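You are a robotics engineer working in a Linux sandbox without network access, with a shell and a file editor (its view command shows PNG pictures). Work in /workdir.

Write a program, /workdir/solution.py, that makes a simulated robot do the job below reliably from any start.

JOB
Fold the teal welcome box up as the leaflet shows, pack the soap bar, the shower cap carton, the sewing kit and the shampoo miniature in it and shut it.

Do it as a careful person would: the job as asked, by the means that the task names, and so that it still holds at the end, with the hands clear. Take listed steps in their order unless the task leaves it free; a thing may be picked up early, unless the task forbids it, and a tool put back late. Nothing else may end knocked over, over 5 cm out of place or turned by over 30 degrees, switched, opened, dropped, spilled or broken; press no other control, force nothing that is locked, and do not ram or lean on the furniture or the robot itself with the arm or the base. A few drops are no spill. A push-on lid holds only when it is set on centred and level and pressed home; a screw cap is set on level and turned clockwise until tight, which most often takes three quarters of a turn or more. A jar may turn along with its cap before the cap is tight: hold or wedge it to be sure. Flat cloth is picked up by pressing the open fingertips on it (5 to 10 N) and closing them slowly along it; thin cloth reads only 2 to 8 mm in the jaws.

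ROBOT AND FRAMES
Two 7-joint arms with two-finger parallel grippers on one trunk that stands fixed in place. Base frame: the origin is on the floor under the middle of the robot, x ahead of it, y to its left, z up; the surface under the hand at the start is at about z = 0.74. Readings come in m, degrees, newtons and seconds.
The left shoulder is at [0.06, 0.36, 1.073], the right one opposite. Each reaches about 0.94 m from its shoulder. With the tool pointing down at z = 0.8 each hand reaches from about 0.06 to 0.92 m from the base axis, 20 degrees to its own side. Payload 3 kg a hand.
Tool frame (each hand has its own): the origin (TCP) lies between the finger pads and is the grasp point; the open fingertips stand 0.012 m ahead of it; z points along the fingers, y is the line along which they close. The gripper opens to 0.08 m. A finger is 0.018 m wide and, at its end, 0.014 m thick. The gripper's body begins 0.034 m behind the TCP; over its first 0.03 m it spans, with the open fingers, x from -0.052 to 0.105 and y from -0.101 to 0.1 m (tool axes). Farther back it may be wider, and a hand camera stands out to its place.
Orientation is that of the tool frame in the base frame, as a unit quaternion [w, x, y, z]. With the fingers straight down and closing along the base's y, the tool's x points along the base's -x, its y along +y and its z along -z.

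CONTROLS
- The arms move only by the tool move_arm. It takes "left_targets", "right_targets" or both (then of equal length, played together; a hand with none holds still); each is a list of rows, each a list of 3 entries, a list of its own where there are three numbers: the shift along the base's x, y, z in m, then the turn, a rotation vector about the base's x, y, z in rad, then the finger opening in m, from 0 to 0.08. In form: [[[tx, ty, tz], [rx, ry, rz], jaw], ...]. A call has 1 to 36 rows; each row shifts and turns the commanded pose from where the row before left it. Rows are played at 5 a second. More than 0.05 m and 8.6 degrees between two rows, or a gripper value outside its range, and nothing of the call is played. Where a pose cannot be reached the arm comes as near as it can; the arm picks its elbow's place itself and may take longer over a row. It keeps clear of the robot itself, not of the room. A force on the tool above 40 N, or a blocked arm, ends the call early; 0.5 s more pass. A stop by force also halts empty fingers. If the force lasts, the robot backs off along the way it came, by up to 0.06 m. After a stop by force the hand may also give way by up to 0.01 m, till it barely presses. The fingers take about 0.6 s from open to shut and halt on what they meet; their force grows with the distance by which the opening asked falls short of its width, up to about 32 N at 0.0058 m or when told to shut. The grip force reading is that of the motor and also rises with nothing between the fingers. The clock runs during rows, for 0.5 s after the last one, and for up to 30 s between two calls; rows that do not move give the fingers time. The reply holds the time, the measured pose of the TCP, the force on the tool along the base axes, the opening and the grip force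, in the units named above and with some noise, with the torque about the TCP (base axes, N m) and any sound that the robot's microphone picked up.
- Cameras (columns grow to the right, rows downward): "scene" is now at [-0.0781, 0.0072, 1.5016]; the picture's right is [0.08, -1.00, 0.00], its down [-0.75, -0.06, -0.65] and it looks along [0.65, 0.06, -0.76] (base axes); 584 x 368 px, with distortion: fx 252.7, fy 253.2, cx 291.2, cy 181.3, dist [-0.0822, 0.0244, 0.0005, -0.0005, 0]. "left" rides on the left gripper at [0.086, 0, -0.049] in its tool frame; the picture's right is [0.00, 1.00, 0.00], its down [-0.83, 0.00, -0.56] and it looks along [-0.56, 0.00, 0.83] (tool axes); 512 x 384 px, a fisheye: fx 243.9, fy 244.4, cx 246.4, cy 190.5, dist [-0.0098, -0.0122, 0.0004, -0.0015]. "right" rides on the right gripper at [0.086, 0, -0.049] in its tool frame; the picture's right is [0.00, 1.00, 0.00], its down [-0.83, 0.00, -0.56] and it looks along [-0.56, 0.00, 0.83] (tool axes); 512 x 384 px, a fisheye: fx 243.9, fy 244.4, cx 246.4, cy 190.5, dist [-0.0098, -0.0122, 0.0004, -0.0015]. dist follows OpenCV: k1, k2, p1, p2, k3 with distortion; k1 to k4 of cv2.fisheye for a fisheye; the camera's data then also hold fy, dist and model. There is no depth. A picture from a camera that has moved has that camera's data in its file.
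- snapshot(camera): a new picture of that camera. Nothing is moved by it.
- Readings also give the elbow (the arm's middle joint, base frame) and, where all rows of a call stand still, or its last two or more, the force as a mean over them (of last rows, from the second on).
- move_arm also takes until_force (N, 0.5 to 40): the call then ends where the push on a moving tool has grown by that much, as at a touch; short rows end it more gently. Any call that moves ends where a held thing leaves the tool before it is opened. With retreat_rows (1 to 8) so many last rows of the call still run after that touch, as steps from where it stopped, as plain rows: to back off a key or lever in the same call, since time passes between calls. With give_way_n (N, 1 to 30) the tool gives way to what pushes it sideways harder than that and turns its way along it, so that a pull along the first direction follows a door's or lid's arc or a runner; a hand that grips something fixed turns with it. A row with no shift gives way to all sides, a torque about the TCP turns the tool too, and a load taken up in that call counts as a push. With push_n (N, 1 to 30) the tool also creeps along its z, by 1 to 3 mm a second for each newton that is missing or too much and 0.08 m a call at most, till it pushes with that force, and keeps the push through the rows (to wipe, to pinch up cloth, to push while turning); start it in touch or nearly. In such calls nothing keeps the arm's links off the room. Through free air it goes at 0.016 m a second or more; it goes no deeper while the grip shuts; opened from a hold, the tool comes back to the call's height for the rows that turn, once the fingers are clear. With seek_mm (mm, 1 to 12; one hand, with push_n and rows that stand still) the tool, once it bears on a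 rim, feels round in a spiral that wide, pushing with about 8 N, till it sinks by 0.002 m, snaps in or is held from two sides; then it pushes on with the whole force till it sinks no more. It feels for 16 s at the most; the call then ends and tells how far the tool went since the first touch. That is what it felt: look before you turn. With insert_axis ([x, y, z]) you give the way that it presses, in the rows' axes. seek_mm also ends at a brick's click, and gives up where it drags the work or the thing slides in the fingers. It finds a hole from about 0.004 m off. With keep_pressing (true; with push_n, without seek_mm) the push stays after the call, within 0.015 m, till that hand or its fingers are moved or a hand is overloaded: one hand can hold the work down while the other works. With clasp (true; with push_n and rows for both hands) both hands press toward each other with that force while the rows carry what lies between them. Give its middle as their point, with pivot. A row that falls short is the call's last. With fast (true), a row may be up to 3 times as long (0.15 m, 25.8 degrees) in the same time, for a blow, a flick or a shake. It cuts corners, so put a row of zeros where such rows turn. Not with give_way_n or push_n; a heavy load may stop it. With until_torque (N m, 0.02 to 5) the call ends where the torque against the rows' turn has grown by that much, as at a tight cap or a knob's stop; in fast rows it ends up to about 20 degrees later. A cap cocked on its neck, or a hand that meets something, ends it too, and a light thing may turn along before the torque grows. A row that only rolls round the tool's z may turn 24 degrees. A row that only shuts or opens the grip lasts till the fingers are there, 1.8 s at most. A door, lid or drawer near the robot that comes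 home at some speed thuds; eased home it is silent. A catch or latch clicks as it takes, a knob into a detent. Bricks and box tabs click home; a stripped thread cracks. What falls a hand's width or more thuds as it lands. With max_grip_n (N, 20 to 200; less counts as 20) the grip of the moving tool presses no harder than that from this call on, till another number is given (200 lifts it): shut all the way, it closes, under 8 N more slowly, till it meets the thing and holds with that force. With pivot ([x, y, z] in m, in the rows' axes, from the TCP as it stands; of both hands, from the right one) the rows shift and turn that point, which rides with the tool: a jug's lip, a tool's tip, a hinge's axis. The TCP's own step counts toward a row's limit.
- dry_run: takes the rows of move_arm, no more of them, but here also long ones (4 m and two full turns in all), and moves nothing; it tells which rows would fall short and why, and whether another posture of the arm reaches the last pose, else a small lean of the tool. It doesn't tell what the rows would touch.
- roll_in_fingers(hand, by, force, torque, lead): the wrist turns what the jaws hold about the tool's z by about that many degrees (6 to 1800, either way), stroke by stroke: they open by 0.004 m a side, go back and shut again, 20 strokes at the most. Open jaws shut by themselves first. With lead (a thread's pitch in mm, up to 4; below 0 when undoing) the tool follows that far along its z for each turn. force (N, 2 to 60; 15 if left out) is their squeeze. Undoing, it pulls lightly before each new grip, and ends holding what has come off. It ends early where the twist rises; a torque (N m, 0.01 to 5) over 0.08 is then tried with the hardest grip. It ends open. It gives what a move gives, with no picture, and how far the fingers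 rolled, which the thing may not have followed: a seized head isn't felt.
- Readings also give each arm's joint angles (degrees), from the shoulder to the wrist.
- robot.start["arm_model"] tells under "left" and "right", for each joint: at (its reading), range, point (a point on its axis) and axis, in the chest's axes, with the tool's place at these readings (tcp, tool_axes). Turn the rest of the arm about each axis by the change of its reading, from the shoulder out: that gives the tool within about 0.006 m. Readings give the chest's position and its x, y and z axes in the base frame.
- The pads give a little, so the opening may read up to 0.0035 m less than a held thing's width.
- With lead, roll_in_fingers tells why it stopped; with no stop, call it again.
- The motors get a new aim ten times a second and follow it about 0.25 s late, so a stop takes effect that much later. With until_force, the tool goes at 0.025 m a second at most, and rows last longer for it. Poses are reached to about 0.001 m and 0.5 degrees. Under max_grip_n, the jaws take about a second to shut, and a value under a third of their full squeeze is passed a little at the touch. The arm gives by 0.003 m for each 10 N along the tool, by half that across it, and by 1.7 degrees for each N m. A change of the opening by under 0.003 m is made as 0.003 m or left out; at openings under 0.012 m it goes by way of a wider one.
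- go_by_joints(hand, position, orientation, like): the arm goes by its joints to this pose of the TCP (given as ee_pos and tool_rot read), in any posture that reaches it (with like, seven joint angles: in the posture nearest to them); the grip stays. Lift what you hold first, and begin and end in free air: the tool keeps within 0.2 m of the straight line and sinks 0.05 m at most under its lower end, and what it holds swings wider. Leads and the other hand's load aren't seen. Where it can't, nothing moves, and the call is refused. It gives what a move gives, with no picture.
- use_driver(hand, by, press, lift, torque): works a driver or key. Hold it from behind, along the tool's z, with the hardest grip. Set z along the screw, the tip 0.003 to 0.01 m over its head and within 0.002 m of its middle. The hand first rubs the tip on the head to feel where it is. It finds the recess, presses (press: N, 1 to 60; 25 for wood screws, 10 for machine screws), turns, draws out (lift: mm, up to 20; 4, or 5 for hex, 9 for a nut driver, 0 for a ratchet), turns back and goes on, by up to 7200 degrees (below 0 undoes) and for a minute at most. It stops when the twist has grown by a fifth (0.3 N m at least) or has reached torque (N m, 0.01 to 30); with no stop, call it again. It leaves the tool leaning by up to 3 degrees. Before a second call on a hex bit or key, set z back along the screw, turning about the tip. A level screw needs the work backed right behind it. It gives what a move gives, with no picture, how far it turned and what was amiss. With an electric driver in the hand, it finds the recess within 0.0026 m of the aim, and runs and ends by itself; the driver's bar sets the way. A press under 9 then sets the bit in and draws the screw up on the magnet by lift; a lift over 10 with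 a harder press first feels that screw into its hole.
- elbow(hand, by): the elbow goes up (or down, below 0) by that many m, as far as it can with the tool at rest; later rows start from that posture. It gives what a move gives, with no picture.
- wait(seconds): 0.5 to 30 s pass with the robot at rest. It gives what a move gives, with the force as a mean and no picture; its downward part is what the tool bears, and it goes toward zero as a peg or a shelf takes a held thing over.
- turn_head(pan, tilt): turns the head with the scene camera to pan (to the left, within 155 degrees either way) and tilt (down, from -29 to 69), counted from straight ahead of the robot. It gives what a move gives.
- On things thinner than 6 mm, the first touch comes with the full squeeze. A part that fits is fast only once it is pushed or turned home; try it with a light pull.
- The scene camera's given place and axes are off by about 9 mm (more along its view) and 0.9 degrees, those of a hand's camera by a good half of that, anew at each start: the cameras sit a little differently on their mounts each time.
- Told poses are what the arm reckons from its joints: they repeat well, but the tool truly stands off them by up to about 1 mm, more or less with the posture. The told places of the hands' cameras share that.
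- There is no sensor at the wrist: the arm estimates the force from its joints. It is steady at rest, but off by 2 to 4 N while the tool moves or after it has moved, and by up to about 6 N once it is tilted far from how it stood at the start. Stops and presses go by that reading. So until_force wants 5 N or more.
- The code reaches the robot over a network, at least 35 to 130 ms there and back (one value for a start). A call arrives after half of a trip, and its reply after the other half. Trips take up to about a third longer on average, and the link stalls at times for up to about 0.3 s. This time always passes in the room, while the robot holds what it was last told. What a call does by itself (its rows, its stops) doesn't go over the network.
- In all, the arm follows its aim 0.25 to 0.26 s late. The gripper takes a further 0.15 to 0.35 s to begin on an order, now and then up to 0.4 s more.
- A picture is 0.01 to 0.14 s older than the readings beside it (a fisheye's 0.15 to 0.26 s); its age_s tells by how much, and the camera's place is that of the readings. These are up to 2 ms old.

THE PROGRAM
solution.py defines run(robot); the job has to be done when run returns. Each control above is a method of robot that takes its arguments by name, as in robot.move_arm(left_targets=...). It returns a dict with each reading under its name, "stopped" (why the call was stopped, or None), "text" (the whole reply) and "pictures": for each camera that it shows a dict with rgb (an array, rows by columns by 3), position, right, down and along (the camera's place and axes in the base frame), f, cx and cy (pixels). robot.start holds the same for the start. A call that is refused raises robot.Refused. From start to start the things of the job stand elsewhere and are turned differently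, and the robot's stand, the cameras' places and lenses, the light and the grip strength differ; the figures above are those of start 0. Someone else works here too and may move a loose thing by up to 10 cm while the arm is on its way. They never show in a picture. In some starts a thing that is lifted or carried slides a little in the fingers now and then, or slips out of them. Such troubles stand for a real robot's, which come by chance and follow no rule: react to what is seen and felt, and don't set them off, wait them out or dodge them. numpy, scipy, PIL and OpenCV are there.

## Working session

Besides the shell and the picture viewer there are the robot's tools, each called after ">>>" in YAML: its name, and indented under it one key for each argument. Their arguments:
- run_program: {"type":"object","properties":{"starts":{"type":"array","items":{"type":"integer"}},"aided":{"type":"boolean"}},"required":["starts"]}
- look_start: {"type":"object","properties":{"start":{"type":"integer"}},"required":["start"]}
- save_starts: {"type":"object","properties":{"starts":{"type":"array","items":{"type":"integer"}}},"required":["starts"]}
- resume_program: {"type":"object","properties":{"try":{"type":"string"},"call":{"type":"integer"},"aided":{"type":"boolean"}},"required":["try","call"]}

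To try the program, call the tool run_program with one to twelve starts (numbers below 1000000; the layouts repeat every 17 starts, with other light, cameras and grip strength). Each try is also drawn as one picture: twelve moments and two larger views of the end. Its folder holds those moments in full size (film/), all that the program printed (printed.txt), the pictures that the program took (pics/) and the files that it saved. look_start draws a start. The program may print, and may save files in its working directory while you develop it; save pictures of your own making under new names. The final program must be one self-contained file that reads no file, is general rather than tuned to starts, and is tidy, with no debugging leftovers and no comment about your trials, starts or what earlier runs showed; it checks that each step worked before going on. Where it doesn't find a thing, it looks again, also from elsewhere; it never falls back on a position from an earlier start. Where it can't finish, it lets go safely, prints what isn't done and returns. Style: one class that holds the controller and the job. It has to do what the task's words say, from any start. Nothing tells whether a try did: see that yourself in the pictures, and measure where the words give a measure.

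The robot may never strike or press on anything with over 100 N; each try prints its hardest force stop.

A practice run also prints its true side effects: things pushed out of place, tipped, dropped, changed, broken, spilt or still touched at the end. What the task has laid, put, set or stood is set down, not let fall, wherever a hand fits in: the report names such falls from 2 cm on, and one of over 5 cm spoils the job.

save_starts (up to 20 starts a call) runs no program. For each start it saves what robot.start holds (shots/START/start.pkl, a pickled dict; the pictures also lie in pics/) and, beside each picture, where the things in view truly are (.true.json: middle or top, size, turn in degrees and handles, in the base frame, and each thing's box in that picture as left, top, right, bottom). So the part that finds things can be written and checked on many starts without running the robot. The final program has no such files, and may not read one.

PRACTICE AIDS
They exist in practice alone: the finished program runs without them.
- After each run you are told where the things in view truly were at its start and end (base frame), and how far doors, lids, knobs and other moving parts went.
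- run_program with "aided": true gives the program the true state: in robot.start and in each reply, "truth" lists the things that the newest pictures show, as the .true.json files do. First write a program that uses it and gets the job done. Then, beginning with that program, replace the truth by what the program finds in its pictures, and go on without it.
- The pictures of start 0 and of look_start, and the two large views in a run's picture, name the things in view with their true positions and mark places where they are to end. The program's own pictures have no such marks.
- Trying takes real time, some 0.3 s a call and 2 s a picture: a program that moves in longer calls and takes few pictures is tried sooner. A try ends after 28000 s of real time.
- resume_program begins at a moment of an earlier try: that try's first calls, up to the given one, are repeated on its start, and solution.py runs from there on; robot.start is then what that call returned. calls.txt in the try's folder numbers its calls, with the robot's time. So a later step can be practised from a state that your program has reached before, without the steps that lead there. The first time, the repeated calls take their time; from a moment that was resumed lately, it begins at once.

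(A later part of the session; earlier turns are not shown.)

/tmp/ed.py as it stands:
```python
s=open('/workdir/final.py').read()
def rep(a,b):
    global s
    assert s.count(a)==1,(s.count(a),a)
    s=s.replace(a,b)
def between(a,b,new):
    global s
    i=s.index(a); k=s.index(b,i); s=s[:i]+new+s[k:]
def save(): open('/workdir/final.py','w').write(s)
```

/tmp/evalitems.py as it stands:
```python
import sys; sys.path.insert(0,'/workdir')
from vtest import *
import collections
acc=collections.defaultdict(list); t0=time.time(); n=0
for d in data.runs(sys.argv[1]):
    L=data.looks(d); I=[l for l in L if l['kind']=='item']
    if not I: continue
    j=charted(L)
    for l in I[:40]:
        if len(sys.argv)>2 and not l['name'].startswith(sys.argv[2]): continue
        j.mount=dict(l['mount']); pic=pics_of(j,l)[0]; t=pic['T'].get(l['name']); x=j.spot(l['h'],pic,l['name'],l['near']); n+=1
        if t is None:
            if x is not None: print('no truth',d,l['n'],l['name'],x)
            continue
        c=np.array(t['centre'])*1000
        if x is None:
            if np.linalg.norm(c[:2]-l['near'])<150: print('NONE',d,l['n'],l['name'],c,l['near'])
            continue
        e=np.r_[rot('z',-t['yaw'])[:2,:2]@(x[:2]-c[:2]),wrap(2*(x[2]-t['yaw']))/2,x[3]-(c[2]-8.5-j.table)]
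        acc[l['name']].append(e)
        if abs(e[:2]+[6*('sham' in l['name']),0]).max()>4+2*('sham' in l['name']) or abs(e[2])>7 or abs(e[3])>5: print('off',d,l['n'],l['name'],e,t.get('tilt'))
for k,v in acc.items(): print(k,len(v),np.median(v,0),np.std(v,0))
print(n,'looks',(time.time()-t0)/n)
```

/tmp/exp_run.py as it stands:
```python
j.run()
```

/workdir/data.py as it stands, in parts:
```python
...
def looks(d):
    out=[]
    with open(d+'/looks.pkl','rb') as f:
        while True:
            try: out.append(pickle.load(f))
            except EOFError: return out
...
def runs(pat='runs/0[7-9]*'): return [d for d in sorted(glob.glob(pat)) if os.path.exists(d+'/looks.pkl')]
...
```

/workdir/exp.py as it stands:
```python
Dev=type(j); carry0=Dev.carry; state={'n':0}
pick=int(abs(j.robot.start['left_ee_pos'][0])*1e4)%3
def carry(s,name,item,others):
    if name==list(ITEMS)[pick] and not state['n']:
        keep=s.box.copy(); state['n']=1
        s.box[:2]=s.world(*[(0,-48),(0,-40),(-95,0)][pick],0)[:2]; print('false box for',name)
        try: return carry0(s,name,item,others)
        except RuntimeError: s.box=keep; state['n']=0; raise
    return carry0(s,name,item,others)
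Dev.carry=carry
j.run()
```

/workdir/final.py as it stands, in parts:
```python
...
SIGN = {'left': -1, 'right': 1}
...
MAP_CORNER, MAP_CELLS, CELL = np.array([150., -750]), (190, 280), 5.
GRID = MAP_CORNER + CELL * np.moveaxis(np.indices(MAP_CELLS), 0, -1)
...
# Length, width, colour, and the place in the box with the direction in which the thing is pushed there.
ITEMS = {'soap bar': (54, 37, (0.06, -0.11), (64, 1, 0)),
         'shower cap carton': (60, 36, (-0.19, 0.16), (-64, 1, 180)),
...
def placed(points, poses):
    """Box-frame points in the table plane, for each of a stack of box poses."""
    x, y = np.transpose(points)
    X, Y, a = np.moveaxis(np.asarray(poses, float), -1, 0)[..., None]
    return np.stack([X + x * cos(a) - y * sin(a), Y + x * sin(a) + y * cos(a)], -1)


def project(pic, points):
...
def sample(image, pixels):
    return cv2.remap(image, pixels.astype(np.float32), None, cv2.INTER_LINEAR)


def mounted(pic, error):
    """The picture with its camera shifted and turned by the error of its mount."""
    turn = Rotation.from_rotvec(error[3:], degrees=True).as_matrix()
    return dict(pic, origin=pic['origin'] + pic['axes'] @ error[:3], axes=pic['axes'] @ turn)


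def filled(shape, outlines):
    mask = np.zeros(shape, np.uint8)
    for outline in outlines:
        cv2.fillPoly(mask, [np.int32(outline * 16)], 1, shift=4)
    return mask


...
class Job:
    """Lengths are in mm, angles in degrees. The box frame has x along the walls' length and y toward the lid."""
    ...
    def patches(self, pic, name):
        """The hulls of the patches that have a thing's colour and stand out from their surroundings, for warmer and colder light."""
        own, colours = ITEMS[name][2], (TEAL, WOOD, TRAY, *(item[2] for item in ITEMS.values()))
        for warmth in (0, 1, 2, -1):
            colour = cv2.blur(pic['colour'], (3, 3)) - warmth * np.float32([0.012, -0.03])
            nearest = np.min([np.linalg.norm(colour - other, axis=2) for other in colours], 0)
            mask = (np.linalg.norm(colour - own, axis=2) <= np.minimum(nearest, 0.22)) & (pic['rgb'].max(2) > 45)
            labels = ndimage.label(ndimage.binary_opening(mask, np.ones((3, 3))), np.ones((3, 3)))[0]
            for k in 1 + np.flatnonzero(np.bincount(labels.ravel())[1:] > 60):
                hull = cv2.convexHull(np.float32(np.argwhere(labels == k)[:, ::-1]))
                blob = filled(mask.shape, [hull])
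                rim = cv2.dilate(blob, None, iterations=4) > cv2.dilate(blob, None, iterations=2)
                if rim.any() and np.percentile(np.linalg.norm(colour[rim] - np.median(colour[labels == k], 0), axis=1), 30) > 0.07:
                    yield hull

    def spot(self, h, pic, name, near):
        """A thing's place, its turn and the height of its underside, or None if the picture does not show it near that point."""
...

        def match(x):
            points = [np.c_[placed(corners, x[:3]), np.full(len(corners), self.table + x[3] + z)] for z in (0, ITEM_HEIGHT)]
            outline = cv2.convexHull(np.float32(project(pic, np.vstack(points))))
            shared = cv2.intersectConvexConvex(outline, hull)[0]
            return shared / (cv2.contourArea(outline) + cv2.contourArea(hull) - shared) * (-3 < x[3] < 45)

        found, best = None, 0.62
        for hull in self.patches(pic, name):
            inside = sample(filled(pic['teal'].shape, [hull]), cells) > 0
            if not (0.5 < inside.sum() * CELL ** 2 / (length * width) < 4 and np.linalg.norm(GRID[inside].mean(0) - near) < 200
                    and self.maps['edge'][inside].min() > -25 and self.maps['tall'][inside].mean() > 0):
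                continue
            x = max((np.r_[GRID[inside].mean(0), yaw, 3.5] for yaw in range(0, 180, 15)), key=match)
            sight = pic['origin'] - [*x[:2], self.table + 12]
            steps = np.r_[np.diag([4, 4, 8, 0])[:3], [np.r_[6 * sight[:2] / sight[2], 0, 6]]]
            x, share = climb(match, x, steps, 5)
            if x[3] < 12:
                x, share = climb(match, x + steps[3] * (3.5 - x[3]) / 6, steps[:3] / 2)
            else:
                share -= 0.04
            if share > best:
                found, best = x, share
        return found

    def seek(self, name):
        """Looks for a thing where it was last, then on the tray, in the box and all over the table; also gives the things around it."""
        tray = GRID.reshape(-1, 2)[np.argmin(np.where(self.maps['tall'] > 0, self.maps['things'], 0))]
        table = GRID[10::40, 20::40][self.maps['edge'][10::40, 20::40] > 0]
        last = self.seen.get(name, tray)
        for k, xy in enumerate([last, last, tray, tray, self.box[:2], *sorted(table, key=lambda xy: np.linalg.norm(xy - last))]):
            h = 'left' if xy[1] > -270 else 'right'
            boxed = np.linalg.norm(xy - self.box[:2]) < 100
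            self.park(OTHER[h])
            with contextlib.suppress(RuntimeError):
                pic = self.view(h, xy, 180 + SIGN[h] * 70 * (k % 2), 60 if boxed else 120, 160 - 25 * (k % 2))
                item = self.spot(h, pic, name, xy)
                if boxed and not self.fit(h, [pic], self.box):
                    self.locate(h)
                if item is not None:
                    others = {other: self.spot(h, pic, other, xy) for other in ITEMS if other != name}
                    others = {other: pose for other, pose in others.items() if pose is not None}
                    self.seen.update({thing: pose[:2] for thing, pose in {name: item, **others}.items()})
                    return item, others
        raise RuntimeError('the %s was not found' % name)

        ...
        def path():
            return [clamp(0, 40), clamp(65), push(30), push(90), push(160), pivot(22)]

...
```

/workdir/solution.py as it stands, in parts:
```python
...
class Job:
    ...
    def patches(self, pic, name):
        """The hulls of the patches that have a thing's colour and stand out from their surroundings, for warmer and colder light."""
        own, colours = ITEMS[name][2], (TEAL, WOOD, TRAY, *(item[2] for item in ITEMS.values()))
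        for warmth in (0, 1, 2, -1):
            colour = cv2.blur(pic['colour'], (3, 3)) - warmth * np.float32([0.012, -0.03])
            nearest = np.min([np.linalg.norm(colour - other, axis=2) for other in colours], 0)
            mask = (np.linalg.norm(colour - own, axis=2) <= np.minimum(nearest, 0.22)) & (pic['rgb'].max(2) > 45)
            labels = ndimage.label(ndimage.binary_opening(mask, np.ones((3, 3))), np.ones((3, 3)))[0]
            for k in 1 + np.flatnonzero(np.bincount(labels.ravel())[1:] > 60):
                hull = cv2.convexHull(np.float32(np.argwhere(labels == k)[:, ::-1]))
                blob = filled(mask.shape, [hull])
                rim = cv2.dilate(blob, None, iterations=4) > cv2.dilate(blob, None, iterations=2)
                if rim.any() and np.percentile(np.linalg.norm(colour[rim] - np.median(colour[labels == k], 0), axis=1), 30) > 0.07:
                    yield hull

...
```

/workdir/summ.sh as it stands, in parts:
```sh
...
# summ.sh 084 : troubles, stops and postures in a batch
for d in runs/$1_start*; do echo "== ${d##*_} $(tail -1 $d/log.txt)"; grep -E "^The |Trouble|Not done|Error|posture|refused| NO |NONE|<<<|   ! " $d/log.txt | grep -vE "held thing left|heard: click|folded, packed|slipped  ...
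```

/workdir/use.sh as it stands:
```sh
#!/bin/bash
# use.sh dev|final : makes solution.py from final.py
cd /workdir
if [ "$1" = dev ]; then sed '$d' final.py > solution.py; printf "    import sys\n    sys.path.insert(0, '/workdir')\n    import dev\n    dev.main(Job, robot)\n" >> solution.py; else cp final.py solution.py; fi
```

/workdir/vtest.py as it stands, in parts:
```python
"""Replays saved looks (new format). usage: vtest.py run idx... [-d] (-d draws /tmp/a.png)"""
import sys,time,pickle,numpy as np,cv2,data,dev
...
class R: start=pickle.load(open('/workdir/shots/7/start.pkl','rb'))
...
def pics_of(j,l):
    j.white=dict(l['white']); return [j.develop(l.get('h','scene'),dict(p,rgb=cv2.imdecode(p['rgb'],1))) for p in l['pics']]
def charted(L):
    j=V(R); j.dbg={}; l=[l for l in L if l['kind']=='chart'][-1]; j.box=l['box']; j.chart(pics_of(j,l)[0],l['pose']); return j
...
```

```bash
cd /workdir && sed -n '/== raise_sides/,/== fold_ears/p' runs/091_start166/log.txt | sed -E 's/\(the readings.*//; s/; the commanded.*//; s/  +/ /g' | cut -c1-130 | head -34; sed -n '/== shut/,$p' runs/091_start166/log.txt | sed -E 's/\(the readings.*//; s/; the commanded.*//; s/  +/ /g' | cut -c1-170 | head -18; grep -h -B1 -A1 "refused" runs/08[5-9]*/log.txt runs/09*/log.txt | grep refused | cut -c1-80
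```

```text
== raise_sides #14
The left side: the edge slipped off the pad.
#34 L3 r 2 ok 610 6/0 556,-328,-30 [1.1 0.7 0.2] LS=1/0 
The left side: the edge slipped off the pad.
#56 L4 r 2 ok 594 6/0 557,-332,-29 [ 1.1 -0.2 0.3] LS=3/3 
#85 L5 r 2 ok 581 6/0 563,-334,-29 [1. 0.5 0. ] LS=18/17 
 ! #95 stopped in row 5 (right hand): the force on the tool passed its limit at 40 N 
The left side: the right hand was stopped.
#102 L6 r 2 ok 557 6/0 569,-336,-29 [ 1. 0.3 -0. ] LS=19/18 
#128 L7 r 2 ok 575 6/0 571,-338,-29 [0.8 0.4 0.2] LS=18/17 
#156 L8 r 2 ok 577 6/0 572,-339,-29 [ 0.8 0.4 -0.1] LS=19/18 
 ! #165 stopped in row 6 (right hand): the force on the tool passed its limit at 40 N 
The left side: the right hand was stopped.
#172 L9 r 2 ok 577 6/0 576,-341,-29 [0.2 0.3 0.1] LS=20/19 
#198 L10 r 2 ok 559 15/0 581,-343,-29 [0.6 0.3 0. ] LS=55/55 
Trouble while trying to raise the sides: the left side does not stay up.
 RuntimeError('the left side does not stay up') [('w', 77), ('raise_sides', 1143), ('set_panel', 746)]
#216 L11 l 3 ok 814 0/0 580,-343,-28 [0.5 0.5 0.2] LS=55/55 RS=1/? 
== raise_sides #216
#235 L12 r 2 ok 611 11/0 583,-344,-28 [1.4 0.9 0.3] LS=92/92 
#240 slide.gri:802 R [-96.7 0.2 21.6] F[ 2 -2 2] w2.9 g17 | 
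#243 slide.gri:805 R [-97.2 -0.3 21.6] F[0 2 3] w35.8 g0 | 
#250 L13 r 2 ok 639 3/0 516,-210,-160 [ 1.2 -0.9 0.2] LS=90/90 
#258 L14 l 2 ok 677 3/0 515,-209,-160 [ 0.4 -0.4 0.2] 
The right side: the edge slipped off the pad.
#282 L15 l 2 ok 593 2/0 517,-205,-160 [-0.1 0.9 0.4] RS=8/7 
#310 L16 l 2 ok 633 7/0 518,-205,-160 [-0.4 0.4 0. ] RS=60/60 
#327 L17 l 2 ok 587 6/0 520,-204,-160 [0. 0.6 0.4] RS=92/92 
#335 L18 l 2 ok 641 4/0 520,-205,-160 [-0.2 0.1 0.3] 
== fold_ears #337
== shut #1149
#1158 Tswing.hol:1060 L [-44.8 -57.8 44. ] F[ 3 -6 22] w50.4 g0 | 
#1163 swing.gri:1062 R [ 0.1 211.9 13.5] F[-1 3 2] w2.9 g28 | 
 held Fy -4 -3 -3 -3 -3 -3 -1 | Fz 22 21 21 21 21 21 21 | y 0.0 0.2 0.2 0.3 0.3 0.3 0.5
#1171 Theld L [-44.8 -56.4 43.7] F[ 0 -1 21] w50.4 g0 R [ -0.1 122.5 143.3] F[-1 3 1] w2.9 g17 | lbe=87 LID=12
#1174 Tswing.fol:1067 R [ 0.2 191. 81.8] F[1 5 5] w2.9 g17 | lbe=85 LID=2 FLAP=68
#1175 swing.gri:1068 R [ -0. 191.2 81.6] F[0 1 2] w52.2 g0 | 
#1178 Tswing.fol:1070 R [ 0.2 244.1 106.8] F[-1 1 0] w52.2 g0 | LID=0 FLAP=56
 refused #1182 go_by_joints it found no way there; nothing moved
Trouble while trying to shut the lid: it found no way there; nothing moved.
 RuntimeError(Refused('it found no way there; nothing moved') [('w', 77), ('shut', 1226), ('swing_lid', 1074), ('w', 77), ('hold', 638), ('travel', 323), ('hover', 30), (
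#1198 L68 l 2 ok 570 5/0 520,-208,-160 [ 0. -0.7 0.1] lfe=77/90 WT=90/80 IW=90/98 BW=25/27 LID=3/0 
== shut #1198
#1207 Tswing.hol:1060 L [-45. -57.9 44.4] F[ 1 -4 22] w49.9 g0 | 
#1212 swing.gri:1062 R [ 0.2 209.7 13.2] F[ 1 -1 2] w2.9 g28 | 
 held Fy -2 -2 -2 -2 -3 -3 -4 | Fz 22 22 22 22 23 23 23 | y 0.0 -0.1 -0.2 -0.5 -0.5 -0.4 -0.4
#1220 Theld L [-44.9 -57. 44.5] F[ 0 -4 23] w49.9 g0 R [ 0.4 122. 143.2] F[-1 4 -1] w2.9 g17 | lbe=87 IW=98 LID=9
#1223 Tswing.fol:1067 R [ 0.3 189.4 81.4] F[-2 1 1] w2.9 g17 | lbe=85 LID=2 FLAP=65
   refused #24 go_by_joints it found no way there; nothing moved
   refused #495 go_by_joints it found no way there; nothing moved
   refused #24 go_by_joints it found no way there; nothing moved
   refused #36 go_by_joints it found no way there; nothing moved
   refused #24 go_by_joints it found no way there; nothing moved
   refused #1182 go_by_joints it found no way there; nothing moved
```

```bash
cd /workdir && python /tmp/evalitems.py 'runs/091*' 2>&1 | cut -c1-150 | tail -20; cat vtest.py | head -30; python - <<'EOF'
import sys; sys.path.insert(0,'/workdir')
from vtest import *
import cv2
ims=[]
for d,n in (('runs/091_start157','#739'),('runs/088_start133','#721')):
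    L=data.looks(d); j=charted(L); l=[l for l in L if l['n']==n and l['kind']=='item'][0]
    j.mount=dict(l['mount']); pic=pics_of(j,l)[0]; im=np.ascontiguousarray(pic['rgb'][...,::-1])
    for hull in j.patches(pic,'soap bar'): cv2.polylines(im,[np.int32(hull)],True,(0,0,255),1)
    ims.append(im)
cv2.imwrite('/tmp/a.png',np.hstack(ims))
EOF
```

```text
NONE runs/091_start157 #739 soap bar [632. 102. 752.] [610. 165.]
soap bar 36 [-0.7  0.1  1.   0.4] [1.2 1.1 1.  0.5]
shower cap carton 42 [-0.4  0.3  0.   0.4] [1.1 0.7 0.4 0.4]
sewing kit 36 [-0.2  0.2 -0.5  0.4] [0.9 0.8 0.8 0.5]
shampoo miniature 32 [-5.5  0.3  0.2  0.4] [2.3 0.9 1.  0.5]
147 looks 0.2747153360016492
"""Replays saved looks (new format). usage: vtest.py run idx... [-d] (-d draws /tmp/a.png)"""
import sys,time,pickle,numpy as np,cv2,data,dev
from solution import *
np.set_printoptions(precision=1,suppress=True,linewidth=200)
class R: start=pickle.load(open('/workdir/shots/7/start.pkl','rb'))
class V(Job):
    def debug(s,pic,*a): s.dbg[id(pic['rgb'])]=(pic,*a)
def draw(j,z=2):
    out=[]
    for pic,owner,spots,px,ac,miss,st in j.dbg.values():
        im=cv2.resize(pic['rgb'][:,:,::-1],None,fx=z,fy=z,interpolation=cv2.INTER_CUBIC)
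        for p,m,s in zip(px,miss,st): cv2.circle(im,tuple(np.int32((p*z+(z-1)/2)*8)),10,(0,0,255) if s<.3 else (255,255,255) if abs(m)<.7 else (255,0,255) if m>0 else (0,255,255),-1,cv2.LINE_AA,3)
        out.append(im)
    return out
def pics_of(j,l):
    j.white=dict(l['white']); return [j.develop(l.get('h','scene'),dict(p,rgb=cv2.imdecode(p['rgb'],1))) for p in l['pics']]
def charted(L):
    j=V(R); j.dbg={}; l=[l for l in L if l['kind']=='chart'][-1]; j.box=l['box']; j.chart(pics_of(j,l)[0],l['pose']); return j
def refit(j,l,mount=True):
    if mount: j.mount=dict(l['mount'])
    j.angle=dict(l['angle']); j.box=l['pose'].copy(); j.dbg={}; ok=j.fit(l['h'],pics_of(j,l),l['pose'],l['names']); b=dev.pose_of(l['T'])
    e=np.zeros(3) if b is None else j.box-b; e[2]=wrap(e[2]); return ok,e,{n:j.angle[n]-l['T'][n]['now'] for n in dev.AB if n in l['T']}
if __name__=='__main__':
    L=data.looks('runs/'+sys.argv[1]); j=V(R); ims=[]
    for i in [int(a) for a in sys.argv[2:] if a!='-d']:
        l=L[i]; ok,e,err=refit(j,l); print(i,l['h'],l['names'],ok,j.found,e,' '.join('%s=%.1f/%.1f'%(dev.AB[n],j.angle[n],l['T'][n]['now']) for n in err if n in l['names'] or abs(err[n])>1),j.mount[l['h']]); ims+=draw(j)
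    if '-d' in sys.argv:
        while len(ims)%2: ims.append(ims[0]*0)
        cv2.imwrite('/tmp/a.png',np.vstack([np.hstack(ims[k:k+2]) for k in range(0,len(ims),2)]))
```

View /tmp/a.png

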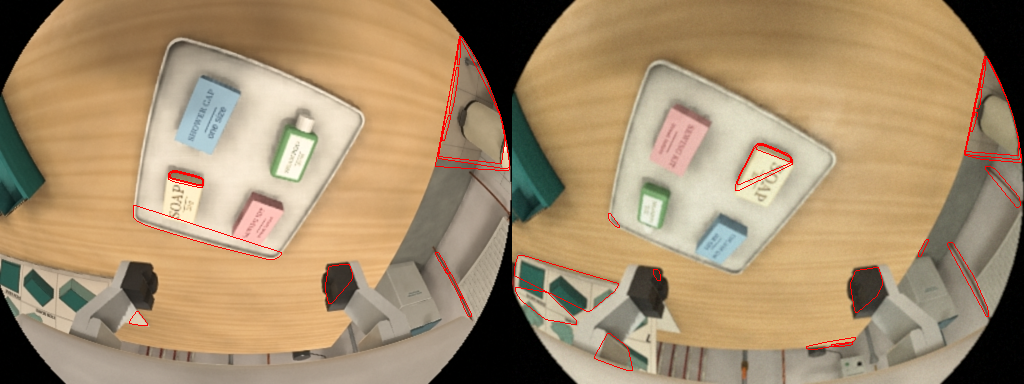

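```bash
cd /workdir && cat > /tmp/soapcol.py <<'EOF'
import sys; sys.path.insert(0,'/workdir')
from vtest import *
import cv2
np.set_printoptions(precision=2,suppress=True)
rows=[]
for d in data.runs(sys.argv[1]):
    L=data.looks(d); I=[l for l in L if l['kind']=='item' and l['name']=='soap bar']
    if not I: continue
    j=charted(L)
    for l in I[:6]:
        j.mount=dict(l['mount']); pic=pics_of(j,l)[0]; t=pic['T'].get('soap bar')
        if t is None or t.get('tilt'): continue
        c=np.array(t['centre'])*1000; g=np.array([(x,y) for x in np.linspace(-22,22,15) for y in np.linspace(-14,14,11)])
        pts=np.c_[placed(g,[c[0],c[1],t['yaw']]),np.full(len(g),c[2]+8.5)]
        px=project(mounted(pic,j.mount[l['h']]),pts)[None]
        rgb=sample(np.float32(pic['rgb']),px)[0]; col=sample(cv2.blur(pic['colour'],(3,3)),px)[0]
        top=rgb.sum(1)>np.median(rgb.sum(1))
        print(d[5:],l['n'],np.median(rgb[top],0),np.median(col[top],0),'white',j.white[l['h']][0])
EOF
python /tmp/soapcol.py 'runs/091*' | head -40;  python /tmp/soapcol.py 'runs/088_start133'
```

```text
091_start152 #634 [207.69 205.59 176.1 ] [ 0.06 -0.11] white [-0.05 -0.04]
091_start152 #639 [208.98 206.69 176.42] [ 0.06 -0.11] white [-0.05 -0.04]
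091_start152 #649 [220.32 218.64 188.16] [ 0.06 -0.11] white [-0.05 -0.04]
091_start152 #654 [199.6  196.55 167.46] [ 0.06 -0.11] white [-0.05 -0.04]
091_start152 #671 [190.4  187.7  160.99] [ 0.07 -0.11] white [-0.05 -0.04]
091_start152 #681 [205.62 203.3  174.25] [ 0.06 -0.11] white [-0.05 -0.04]
091_start153 #596 [255.   242.43 204.76] [ 0.01 -0.11] white [ 0.04 -0.05]
091_start153 #601 [254.95 241.72 204.68] [ 0.01 -0.11] white [ 0.04 -0.05]
091_start153 #618 [254.55 234.18 196.69] [ 0.04 -0.12] white [ 0.04 -0.05]
091_start153 #628 [231.33 208.42 174.85] [ 0.06 -0.12] white [ 0.04 -0.05]
091_start154 #599 [212.42 195.47 154.92] [ 0.06 -0.11] white [ 0.02 -0.11]
091_start154 #604 [187.68 171.84 134.57] [ 0.06 -0.12] white [ 0.02 -0.11]
091_start154 #621 [200.38 183.96 144.52] [ 0.06 -0.11] white [ 0.02 -0.11]
091_start154 #631 [192.91 177.26 139.57] [ 0.06 -0.12] white [ 0.02 -0.11]
091_start155 #741 [221.23 216.32 187.07] [ 0.06 -0.11] white [-0.04 -0.03]
091_start155 #746 [213.72 208.03 181.03] [ 0.07 -0.11] white [-0.04 -0.03]
091_start155 #763 [198.43 192.41 165.71] [ 0.07 -0.12] white [-0.04 -0.03]
091_start155 #773 [183.44 177.7  153.55] [ 0.07 -0.12] white [-0.04 -0.03]
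091_start156 #752 [235.65 220.75 179.47] [ 0.05 -0.1 ] white [ 0.01 -0.1 ]
091_start156 #757 [239.99 223.78 180.26] [ 0.06 -0.11] white [ 0.01 -0.1 ]
091_start156 #774 [249.69 234.63 190.63] [ 0.05 -0.1 ] white [ 0.01 -0.1 ]
091_start156 #784 [210.02 196.91 158.93] [ 0.05 -0.1 ] white [ 0.01 -0.1 ]
091_start157 #739 [254.96 240.52 202.82] [ 0.02 -0.05] white [ 0.04 -0.11]
091_start157 #742 [230.45 216.37 182.09] [ 0.02 -0.05] white [ 0.04 -0.11]
091_start157 #747 [238.17 220.59 180.42] [ 0.04 -0.08] white [ 0.04 -0.11]
091_start157 #764 [248.39 225.47 179.98] [ 0.05 -0.11] white [ 0.04 -0.11]
091_start157 #774 [230.   208.15 165.32] [ 0.06 -0.11] white [ 0.04 -0.11]
091_start158 #609 [215.86 200.9  157.91] [ 0.04 -0.11] white [ 0.03 -0.12]
091_start158 #614 [235.33 217.   170.56] [ 0.05 -0.11] white [ 0.03 -0.12]
091_start158 #638 [231.97 215.51 169.97] [ 0.04 -0.11] white [ 0.03 -0.12]
091_start158 #643 [205.01 189.24 148.17] [ 0.05 -0.11] white [ 0.03 -0.12]
091_start158 #660 [200.81 185.   144.8 ] [ 0.05 -0.11] white [ 0.03 -0.12]
091_start158 #670 [199.54 184.44 143.89] [ 0.05 -0.11] white [ 0.03 -0.12]
091_start166 #973 [233.97 220.5  179.38] [ 0.04 -0.11] white [ 0.02 -0.09]
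091_start166 #978 [235.82 220.67 179.47] [ 0.04 -0.11] white [ 0.02 -0.09]
091_start166 #995 [241.62 223.39 181.89] [ 0.05 -0.11] white [ 0.02 -0.09]
091_start166 #1005 [202.56 186.42 151.3 ] [ 0.05 -0.11] white [ 0.02 -0.09]
088_start133 #681 [254.92 254.79 224.89] [-0.01  0.  ] white [ 0.01 -0.12]
088_start133 #684 [227.91 218.57 176.96] [ 0.04 -0.09] white [ 0.01 -0.12]
088_start133 #689 [248.44 236.97 190.14] [ 0.04 -0.09] white [ 0.01 -0.12]
088_start133 #702 [253.48 249.16 210.31] [ 0.01 -0.04] white [ 0.01 -0.12]
088_start133 #705 [251.81 239.47 190.06] [ 0.05 -0.1 ] white [ 0.01 -0.12]
088_start133 #710 [237.39 226.25 181.37] [ 0.04 -0.1 ] white [ 0.01 -0.12]
```

```bash
cd /workdir && echo "0.07:"; python /tmp/evalitems.py 'runs/0[89]*' soap 2>&1 | grep -v start126 | cut -c1-150 | tail -12; sed -i 's/axis=1), 30) > 0.07:/axis=1), 30) > 0.04:/' solution.py; echo "0.04:"; python /tmp/evalitems.py 'runs/0[89]*' soap 2>&1 | grep -v start126 | cut -c1-150 | tail -12; ./use.sh dev
```

```text
0.07:
off runs/080_start46 #748 soap bar [19.8 24.4 -2.   0.4] 0
NONE runs/083_start64 #683 soap bar [664.  80. 752.] [615.  85.]
off runs/083_start67 #614 soap bar [-20.1  29.5   0.    0.4] 0
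off runs/086_start109 #695 soap bar [-8.2 20.2  3.   0.4] 0
NONE runs/088_start133 #681 soap bar [597. 156. 752.] [620. 105.]
NONE runs/088_start133 #702 soap bar [595. 157. 752.] [596.1 156.2]
NONE runs/088_start133 #721 soap bar [593. 158. 752.] [592.9 152.4]
NONE runs/091_start157 #739 soap bar [632. 102. 752.] [610. 165.]
soap bar 368 [-0.2  0.2  0.   0.4] [5.5 4.9 8.5 2. ]
375 looks 0.3499712308247884
0.04:
off runs/080_start46 #748 soap bar [19.8 24.4 -2.   0.4] 0
off runs/083_start67 #614 soap bar [-20.1  29.5   0.    0.4] 0
off runs/086_start109 #695 soap bar [-8.2 20.2  3.   0.4] 0
soap bar 374 [-0.2  0.1  0.2  0.4] [10.6  8.7  6.3  1.9]
375 looks 0.3702895698547363
```

```bash
cd /workdir && cat > /tmp/evalall.py <<'EOF'
import sys; sys.path.insert(0,'/workdir')
import re,types,multiprocessing as mp
import vtest
from vtest import *
import inspect,textwrap,solution
src=textwrap.dedent(inspect.getsource(Job.patches))
def one(d):
    out=[]
    L=data.looks(d); I=[l for l in L if l['kind']=='item']
    if not I or 'start126' in d: return out
    j=charted(L)
    for l in I[:30]:
        j.mount=dict(l['mount']); pic=pics_of(j,l)[0]; t=pic['T'].get('soap bar')
        for th in THS:
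            g=dict(vars(solution)); exec(re.sub(r'30\) > [0-9.]+:','30) > %s:'%th,src),g); j.patches=types.MethodType(g['patches'],j)
            x=j.spot(l['h'],pic,'soap bar',l['near'])
            c=None if t is None else np.array(t['centre'])*1000
            kind='none-ok' if x is None and (c is None or np.linalg.norm(c[:2]-l['near'])>150 or l['name']!='soap bar') else 'MISS' if x is None else 'FALSE' if c is None or np.linalg.norm(c[:2]-x[:2])>45 else 'off' if np.linalg.norm(c[:2]-x[:2])>6 else 'ok'
            out.append((th,kind,d,l['n'],l['name'],x,c))
    return out
THS=[float(a) for a in sys.argv[2:]]
if __name__=='__main__':
    import collections
    with mp.Pool(6) as p: R=sum(p.map(one,data.runs(sys.argv[1])),[])
    for th in THS:
        print(th,collections.Counter(r[1] for r in R if r[0]==th))
        for r in [r for r in R if r[0]==th and r[1]=='FALSE'][:6]: print('  ',*r[2:])
EOF
nproc; time python /tmp/evalall.py 'runs/0[89]*' 0.07 0.055 0.04
```

```text
2
Still running in the background as job /tmp/bash_jobs.1000/ffceb02e4afc (pid 17206).
```

```bash
cat /tmp/bash_jobs.1000/ffceb02e4afc/stdout /tmp/bash_jobs.1000/ffceb02e4afc/stderr | cut -c1-170
```

```text
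2
0.07 Counter({'ok': 594, 'none-ok': 497, 'FALSE': 51, 'MISS': 5, 'off': 4})
   runs/080_start35 #730 shampoo miniature [605.2 355.3  35.5  25.6] None
   runs/080_start38 #741 shampoo miniature [464.9 108.8  27.5   3.5] [ 482. -187.  751.]
   runs/080_start38 #743 shampoo miniature [448.2 111.8  25.    3.5] [ 482. -187.  751.]
   runs/080_start38 #745 shampoo miniature [465.1 157.1 143.5  15.9] [ 482. -187.  751.]
   runs/080_start39 #722 shower cap carton [526.8  48.  123.5  27.5] None
   runs/080_start47 #757 shower cap carton [591.7 -45.4 174.5   3.5] [ 462. -183.  751.]
0.055 Counter({'ok': 598, 'none-ok': 466, 'FALSE': 82, 'off': 4, 'MISS': 1})
   runs/080_start35 #730 shampoo miniature [605.2 355.3  35.5  25.6] None
   runs/080_start38 #741 shampoo miniature [464.9 108.8  27.5   3.5] [ 482. -187.  751.]
   runs/080_start38 #743 shampoo miniature [448.2 111.8  25.    3.5] [ 482. -187.  751.]
   runs/080_start38 #745 shampoo miniature [465.1 157.1 143.5  15.9] [ 482. -187.  751.]
   runs/080_start39 #722 shower cap carton [507.   13.8 126.5   3.5] None
   runs/080_start40 #844 sewing kit [520.6 165.6  -5.    3.5] [ 444. -226.  751.]
0.04 Counter({'ok': 599, 'none-ok': 398, 'FALSE': 150, 'off': 4})
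   runs/080_start35 #662 shower cap carton [473.5 329.5  58.    3.5] None
   runs/080_start35 #730 shampoo miniature [605.2 355.3  35.5  25.6] None
   runs/080_start38 #741 shampoo miniature [464.9 108.8  27.5   3.5] [ 482. -187.  751.]
   runs/080_start38 #743 shampoo miniature [448.2 111.8  25.    3.5] [ 482. -187.  751.]
   runs/080_start38 #745 shampoo miniature [465.1 157.1 143.5  15.9] [ 482. -187.  751.]
   runs/080_start39 #722 shower cap carton [507.   13.8 126.5   3.5] None

real	9m44.422s
user	17m29.581s
sys	1m6.443s
```

```bash
cd /workdir && python - <<'EOF'
exec(open('/tmp/ed.py').read())
rep('''        """The hulls of the patches that have a thing's colour and stand out from their surroundings, for warmer and colder light."""''',
'''        """The hulls of the patches that have a thing's colour, for warmer and colder light, and how they stand out from their surroundings."""''')
rep('''                if rim.any() and np.percentile(np.linalg.norm(colour[rim] - np.median(colour[labels == k], 0), axis=1), 30) > 0.07:
                    yield hull
''','''                if rim.any():
                    yield hull, np.percentile(np.linalg.norm(colour[rim] - np.median(colour[labels == k], 0), axis=1), 30)
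''')
rep('''        for hull in self.patches(pic, name):
            inside = sample(filled(pic['teal'].shape, [hull]), cells) > 0
            if not (0.5 < inside.sum() * CELL ** 2 / (length * width) < 4 and np.linalg.norm(GRID[inside].mean(0) - near) < 200
                    and self.maps['edge'][inside].min() > -25 and self.maps['tall'][inside].mean() > 0):
''','''        for hull, contrast in self.patches(pic, name):
            inside = sample(filled(pic['teal'].shape, [hull]), cells) > 0
            if not (0.5 < inside.sum() * CELL ** 2 / (length * width) < 4 and np.linalg.norm(GRID[inside].mean(0) - near) < 200
                    and self.maps['edge'][inside].min() > -25 and self.maps['tall'][inside].mean() > 0 and contrast > 0.04):
''')
rep('''            if share > best:
                found, best = x, share
''','''            share -= 0.18 * (contrast < 0.07)
            if share > best:
                found, best = x, share
''')
rep("180 + SIGN[h] * 70 * (k % 2)","180 + SIGN[h] * (0, 70, -45, 115)[k % 4]")
save()
EOF
./use.sh dev; cat > /tmp/evalall.py <<'EOF'
import sys; sys.path.insert(0,'/workdir')
import multiprocessing as mp
from vtest import *
def one(d):
    out=[]
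    L=data.looks(d); I=[l for l in L if l['kind']=='item']
    if not I or 'start126' in d: return out
    j=charted(L); got=[]
    def tr(f,e,a):
        if f.f_code.co_name!='spot': return None
        def loc(f,e,a):
            if e=='return': got.append(f.f_locals['best'])
            return loc
        f.f_trace_lines=False
        return loc
    for l in I[:30]:
        j.mount=dict(l['mount']); pic=pics_of(j,l)[0]; t=pic['T'].get(NAME)
        sys.settrace(tr); x=j.spot(l['h'],pic,NAME,l['near']); sys.settrace(None)
        c=None if t is None else np.array(t['centre'])*1000
        kind='none-ok' if x is None and (c is None or np.linalg.norm(c[:2]-l['near'])>150 or l['name']!=NAME) else 'MISS' if x is None else 'FALSE' if c is None or np.linalg.norm(c[:2]-x[:2])>45 else 'off' if np.linalg.norm(c[:2]-x[:2])>6 else 'ok'
        out.append((kind,d,l['n'],l['name'],x,c,got[-1]))
    return out
NAME=sys.argv[2]
if __name__=='__main__':
    import collections
    with mp.Pool(2) as p: R=sum(p.map(one,data.runs(sys.argv[1])),[])
    print(collections.Counter(r[0] for r in R)); pickle.dump(R,open('/tmp/R.pkl','wb'))
    for k in 'ok','FALSE': print(k,np.percentile([r[-1]*100 for r in R if r[0]==k] or [0],[0,1,5,25,50,75,95,100]))
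    for r in R:
        if r[0]=='MISS' or r[0]=='FALSE' and r[3]==NAME: print(*r)
EOF
time timeout 560 python /tmp/evalall.py 'runs/0[89]*' 'soap bar'
```

```text
Counter({'ok': 599, 'none-ok': 488, 'FALSE': 60, 'off': 4})
ok [71.9 82.4 88.3 94.  95.3 96.4 97.6 98.2]
FALSE [62.1 62.2 62.7 66.9 72.2 77.7 82.  86.9]
real	3m44.470s
user	6m36.933s
sys	0m14.524s
```

```bash
cd /workdir && cp /tmp/exp_run.py exp.py && ./use.sh dev && python fake.py 0 13 2>&1 | grep -E "Trouble|Not done|folded|Error" ; ./use.sh final && cp final.py sol_v7.py && python -c "import ast;ast.parse(open('solution.py').read())" && tail -3 solution.py
```

```text
The box is folded, packed and shut.
The box is folded, packed and shut.

def run(robot):
    Job(robot).run()
```

>>> run_program:
  starts: [170,171,172,173,174,175,176,177,178,179,180,181]

```text
start 170: the program ran to its end; ended at 1458 s after 830 calls; force stops 1, the hardest at 40 N; side effects: none; picture: runs/092_start170/film.png
truly, at the start (base frame, m): teal welcome box middle [0.593, -0.138, 0.741], turned 149.0 degrees; soap bar middle [0.491, 0.291, 0.752], turned 42.0 degrees; teal welcome box inside top [0.592, -0.14, 0.743], turned 149.0 degrees; shower cap carton middle [0.565, 0.35, 0.752], turned 33.0 degrees; sewing kit middle [0.543, 0.226, 0.752], turned 35.0 degrees; shampoo miniature middle [0.616, 0.282, 0.752], turned 44.0 degrees; teal welcome box left side middle [0.693, -0.199, 0.741], turned to 0.0 degrees (shut 90.0, open 0.0); teal welcome box left front ear middle [0.735, -0.129, 0.741], turned to -0.0 degrees (shut 90.0, open 0.0); teal welcome box front wall middle [0.634, -0.07, 0.741], turned to -0.0 degrees (shut 90.0, open 0.0); teal welcome box wall top middle [0.646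, -0.049, 0.741], turned to 0.0 degrees (shut 90.0, open 0.0); teal welcome box inner wall middle [0.658, -0.029, 0.741], turned to 0.0 degrees (shut 90.0, open 0.0); teal welcome box left back ear middle [0.652, -0.266, 0.741], turned to 0.0 degrees (shut 90.0, open 0.0); teal welcome box back wall middle [0.552, -0.207, 0.741], turned to -0.0 degrees (shut 90.0, open 0.0); box leaflet middle [0.912, -0.019, 0.873], turned -105.0 degrees; teal welcome box left lid wing middle [0.604, -0.328, 0.741], turned to 0.0 degrees (shut 90.0, open 0.0); teal welcome box right side middle [0.492, -0.078, 0.741], turned to 0.0 degrees (shut 90.0, open 0.0)
truly, at the end (base frame, m): teal welcome box middle [0.51, -0.172, 0.741], turned -162.0 degrees; teal welcome box inside top [0.51, -0.174, 0.743], turned -162.0 degrees; amenity tray middle [0.554, 0.287, 0.745], turned 38.0 degrees; teal welcome box back wall middle [0.528, -0.23, 0.762], turned to 86.9 degrees (shut 90.0, open 0.0); teal welcome box right lid wing middle [0.425, -0.204, 0.768], turned to 97.1 degrees (shut 90.0, open 0.0); teal welcome box right side middle [0.418, -0.202, 0.762], turned to 90.5 degrees (shut 90.0, open 0.0); teal welcome box lid middle [0.512, -0.179, 0.782], turned to 93.1 degrees (shut 90.0, open 0.0); teal welcome box wall top middle [0.493, -0.119, 0.783], turned to 89.2 degrees (shut 90.0, open 0.0); teal welcome box lid flap middle [0.495, -0.126, 0.766], turned to 84.5 degrees (shut 90.0, open 0.0); teal welcome box inner wall middle [0.494, -0.122, 0.762], turned to 91.5 degrees (shut 90.0, open 0.0)
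truly, parts that move: teal welcome box left side turns from 90 (shut) to 0 (open) degrees: 0 at the start, 0 to 153.4 on the way, 90.4 at the end; teal welcome box left front ear turns from 90 (shut) to 0 (open) degrees: -0 at the start, -55.5 to 145.6 on the way, 89.5 at the end; teal welcome box front wall turns from 90 (shut) to 0 (open) degrees: -0 at the start, -0 to 91.2 on the way, 89.3 at the end; teal welcome box wall top turns from 90 (shut) to 0 (open) degrees: 0 at the start, -0.2 to 98.4 on the way, 89.2 at the end; teal welcome box inner wall turns from 90 (shut) to 0 (open) degrees: 0 at the start, 0 to 108.9 on the way, 91.5 at the end; teal welcome box left back ear turns from 90 (shut) to 0 (open) degrees: 0 at the start, -55.4 to 143.2 on the way, 89.3 at the end; teal welcome box back wall turns from 90 (shut) to 0 (open) degrees: -0 at the start, -0 to 90.6 on the way, 86.9 at the end; teal welcome box left lid wing turns from 90 (shut) to 0 (open) degrees: 0 at the start, 0 to 163.8 on the way, 96.8 at the end
The right side: the edge slipped off the pad.
The right side: the right hand was stopped.
The box is folded, packed and shut.

start 171: the program ran to its end; ended at 1661 s after 926 calls; force stops 1, the hardest at 40 N; side effects: none; picture: runs/092_start171/film.png
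truly, at the start (base frame, m): teal welcome box middle [0.646, -0.239, 0.741], turned 21.0 degrees; soap bar middle [0.66, 0.212, 0.752], turned 107.0 degrees; teal welcome box inside top [0.646, -0.238, 0.743], turned 21.0 degrees; shower cap carton middle [0.639, 0.303, 0.752], turned 98.0 degrees; sewing kit middle [0.742, 0.231, 0.752], turned 100.0 degrees; shampoo miniature middle [0.722, 0.321, 0.752], turned 109.0 degrees; amenity tray middle [0.691, 0.267, 0.745], turned 103.0 degrees; teal welcome box back wall middle [0.618, -0.165, 0.741], turned to -0.0 degrees (shut 90.0, open 0.0); teal welcome box right back ear middle [0.727, -0.124, 0.741], turned to 0.0 degrees (shut 90.0, open 0.0); teal welcome box right side middle [0.756, -0.198, 0.741], turned to 0.0 degrees (shut 90.0, open 0.0); teal welcome box right lid wing middle [0.69, -0.055, 0.741], turned to 0.0 degrees (shut 90.0, open 0.0); teal welcome box lid middle [0.591, -0.095, 0.741], turned to -0.0 degrees (shut 90.0, open 0.0); teal welcome box front wall middle [0.675, -0.314, 0.741], turned to -0.0 degrees (shut 90.0, open 0.0); teal welcome box lid flap middle [0.566, -0.03, 0.741], turned to -0.0 degrees (shut 90.0, open 0.0); teal welcome box right front ear middle [0.784, -0.274, 0.741], turned to -0.0 degrees (shut 90.0, open 0.0); teal welcome box left back ear middle [0.509, -0.207, 0.741], turned to 0.0 degrees (shut 90.0, open 0.0)
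truly, at the end (base frame, m): teal welcome box middle [0.54, -0.193, 0.741], turned -159.0 degrees; teal welcome box inside top [0.54, -0.194, 0.743], turned -159.0 degrees; teal welcome box right lid wing middle [0.457, -0.229, 0.768], turned to 95.9 degrees (shut 90.0, open 0.0); teal welcome box right side middle [0.45, -0.227, 0.762], turned to 90.0 degrees (shut 90.0, open 0.0); teal welcome box back wall middle [0.561, -0.249, 0.762], turned to 86.9 degrees (shut 90.0, open 0.0); teal welcome box lid middle [0.542, -0.2, 0.782], turned to 93.1 degrees (shut 90.0, open 0.0); amenity tray middle [0.691, 0.267, 0.745], turned 103.0 degrees; teal welcome box wall top middle [0.52, -0.14, 0.783], turned to 88.8 degrees (shut 90.0, open 0.0); teal welcome box lid flap middle [0.523, -0.148, 0.766], turned to 84.5 degrees (shut 90.0, open 0.0); teal welcome box inner wall middle [0.521, -0.144, 0.763], turned to 91.8 degrees (shut 90.0, open 0.0); teal welcome box front wall middle [0.519, -0.137, 0.762], turned to 89.4 degrees (shut 90.0, open 0.0); teal welcome box left lid wing middle [0.626, -0.165, 0.768], turned to 96.7 degrees (shut 90.0, open 0.0)
truly, parts that move: teal welcome box back wall turns from 90 (shut) to 0 (open) degrees: -0 at the start, -0.4 to 90.6 on the way, 86.9 at the end; teal welcome box right back ear turns from 90 (shut) to 0 (open) degrees: 0 at the start, -48.3 to 141.5 on the way, 89.3 at the end; teal welcome box right side turns from 90 (shut) to 0 (open) degrees: 0 at the start, 0 to 151.4 on the way, 90 at the end; teal welcome box right lid wing turns from 90 (shut) to 0 (open) degrees: 0 at the start, 0 to 162.5 on the way, 95.9 at the end; teal welcome box lid turns from 90 (shut) to 0 (open) degrees: -0 at the start, -0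 to 93.2 on the way, 93.1 at the end; teal welcome box front wall turns from 90 (shut) to 0 (open) degrees: -0 at the start, -0 to 91.1 on the way, 89.4 at the end; teal welcome box lid flap turns from 90 (shut) to 0 (open) degrees: -0 at the start, -0 to 93.4 on the way, 84.5 at the end; teal welcome box right front ear turns from 90 (shut) to 0 (open) degrees: -0 at the start, -48.3 to 148.6 on the way, 89.5 at the end
The right side: the edge slipped off the pad.
The left side: the edge slipped off the pad.
The front wall: the left hand was stopped.
The right lid wing: the edge slipped off the pad.
The lid flap: the edge slipped off the pad.
The lid flap: the edge slipped off the pad.
The box is folded, packed and shut.

start 172: the program ran to its end; ended at 2034 s after 1131 calls; force stops 2, the hardest at 40 N; side effects: none; picture: runs/092_start172/film.png
truly, at the start (base frame, m): teal welcome box middle [0.547, -0.031, 0.741], turned -132.0 degrees; soap bar middle [0.717, 0.282, 0.752], turned -128.0 degrees; teal welcome box inside top [0.548, -0.032, 0.743], turned -132.0 degrees; shower cap carton middle [0.654, 0.212, 0.752], turned -137.0 degrees; sewing kit middle [0.654, 0.338, 0.752], turned -135.0 degrees; shampoo miniature middle [0.592, 0.27, 0.752], turned -126.0 degrees; teal welcome box left back ear middle [0.684, 0.002, 0.741], turned to 0.0 degrees (shut 90.0, open 0.0); teal welcome box left lid wing middle [0.735, -0.057, 0.741], turned to 0.0 degrees (shut 90.0, open 0.0); teal welcome box back wall middle [0.606, -0.085, 0.741], turned to -0.0 degrees (shut 90.0, open 0.0); teal welcome box left side middle [0.626, 0.056, 0.741], turned to 0.0 degrees (shut 90.0, open 0.0); teal welcome box lid middle [0.661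, -0.135, 0.741], turned to -0.0 degrees (shut 90.0, open 0.0); teal welcome box lid flap middle [0.713, -0.182, 0.741], turned to -0.0 degrees (shut 90.0, open 0.0); teal welcome box left front ear middle [0.565, 0.11, 0.741], turned to -0.0 degrees (shut 90.0, open 0.0); amenity tray middle [0.654, 0.276, 0.745], turned -132.0 degrees; teal welcome box front wall middle [0.488, 0.023, 0.741], turned to -0.0 degrees (shut 90.0, open 0.0); teal welcome box right back ear middle [0.527, -0.171, 0.741], turned to 0.0 degrees (shut 90.0, open 0.0)
truly, at the end (base frame, m): teal welcome box middle [0.541, -0.191, 0.741], turned -159.0 degrees; teal welcome box inside top [0.541, -0.193, 0.743], turned -159.0 degrees; teal welcome box right side middle [0.451, -0.226, 0.762], turned to 90.7 degrees (shut 90.0, open 0.0); teal welcome box back wall middle [0.562, -0.248, 0.762], turned to 86.9 degrees (shut 90.0, open 0.0); teal welcome box lid middle [0.543, -0.198, 0.782], turned to 93.1 degrees (shut 90.0, open 0.0); amenity tray middle [0.656, 0.28, 0.745], turned -131.0 degrees; teal welcome box wall top middle [0.521, -0.139, 0.783], turned to 88.1 degrees (shut 90.0, open 0.0); teal welcome box lid flap middle [0.524, -0.146, 0.766], turned to 84.6 degrees (shut 90.0, open 0.0); teal welcome box inner wall middle [0.522, -0.142, 0.763], turned to 92.5 degrees (shut 90.0, open 0.0); teal welcome box front wall middle [0.52, -0.136, 0.762], turned to 89.4 degrees (shut 90.0, open 0.0); teal welcome box left lid wing middle [0.627, -0.163, 0.768], turned to 94.2 degrees (shut 90.0, open 0.0)
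truly, parts that move: teal welcome box left back ear turns from 90 (shut) to 0 (open) degrees: 0 at the start, -52.1 to 145.8 on the way, 89.3 at the end; teal welcome box left lid wing turns from 90 (shut) to 0 (open) degrees: 0 at the start, 0 to 160.9 on the way, 94.2 at the end; teal welcome box back wall turns from 90 (shut) to 0 (open) degrees: -0 at the start, -0.3 to 90.6 on the way, 86.9 at the end; teal welcome box left side turns from 90 (shut) to 0 (open) degrees: 0 at the start, 0 to 152.5 on the way, 90.5 at the end; teal welcome box lid turns from 90 (shut) to 0 (open) degrees: -0 at the start, -0.1 to 93.2 on the way, 93.1 at the end; teal welcome box lid flap turns from 90 (shut) to 0 (open) degrees: -0 at the start, -0 to 96.4 on the way, 84.6 at the end; teal welcome box left front ear turns from 90 (shut) to 0 (open) degrees: -0 at the start, -52.2 to 143 on the way, 89.5 at the end; teal welcome box front wall turns from 90 (shut) to 0 (open) degrees: -0 at the start, -1.2 to 91 on the way, 89.4 at the end
The right side: the edge slipped off the pad.
The right side: the right hand was stopped.
The right side: the right hand was stopped.
The front wall: the edge slipped off the pad.
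The right lid wing: the edge slipped off the pad.
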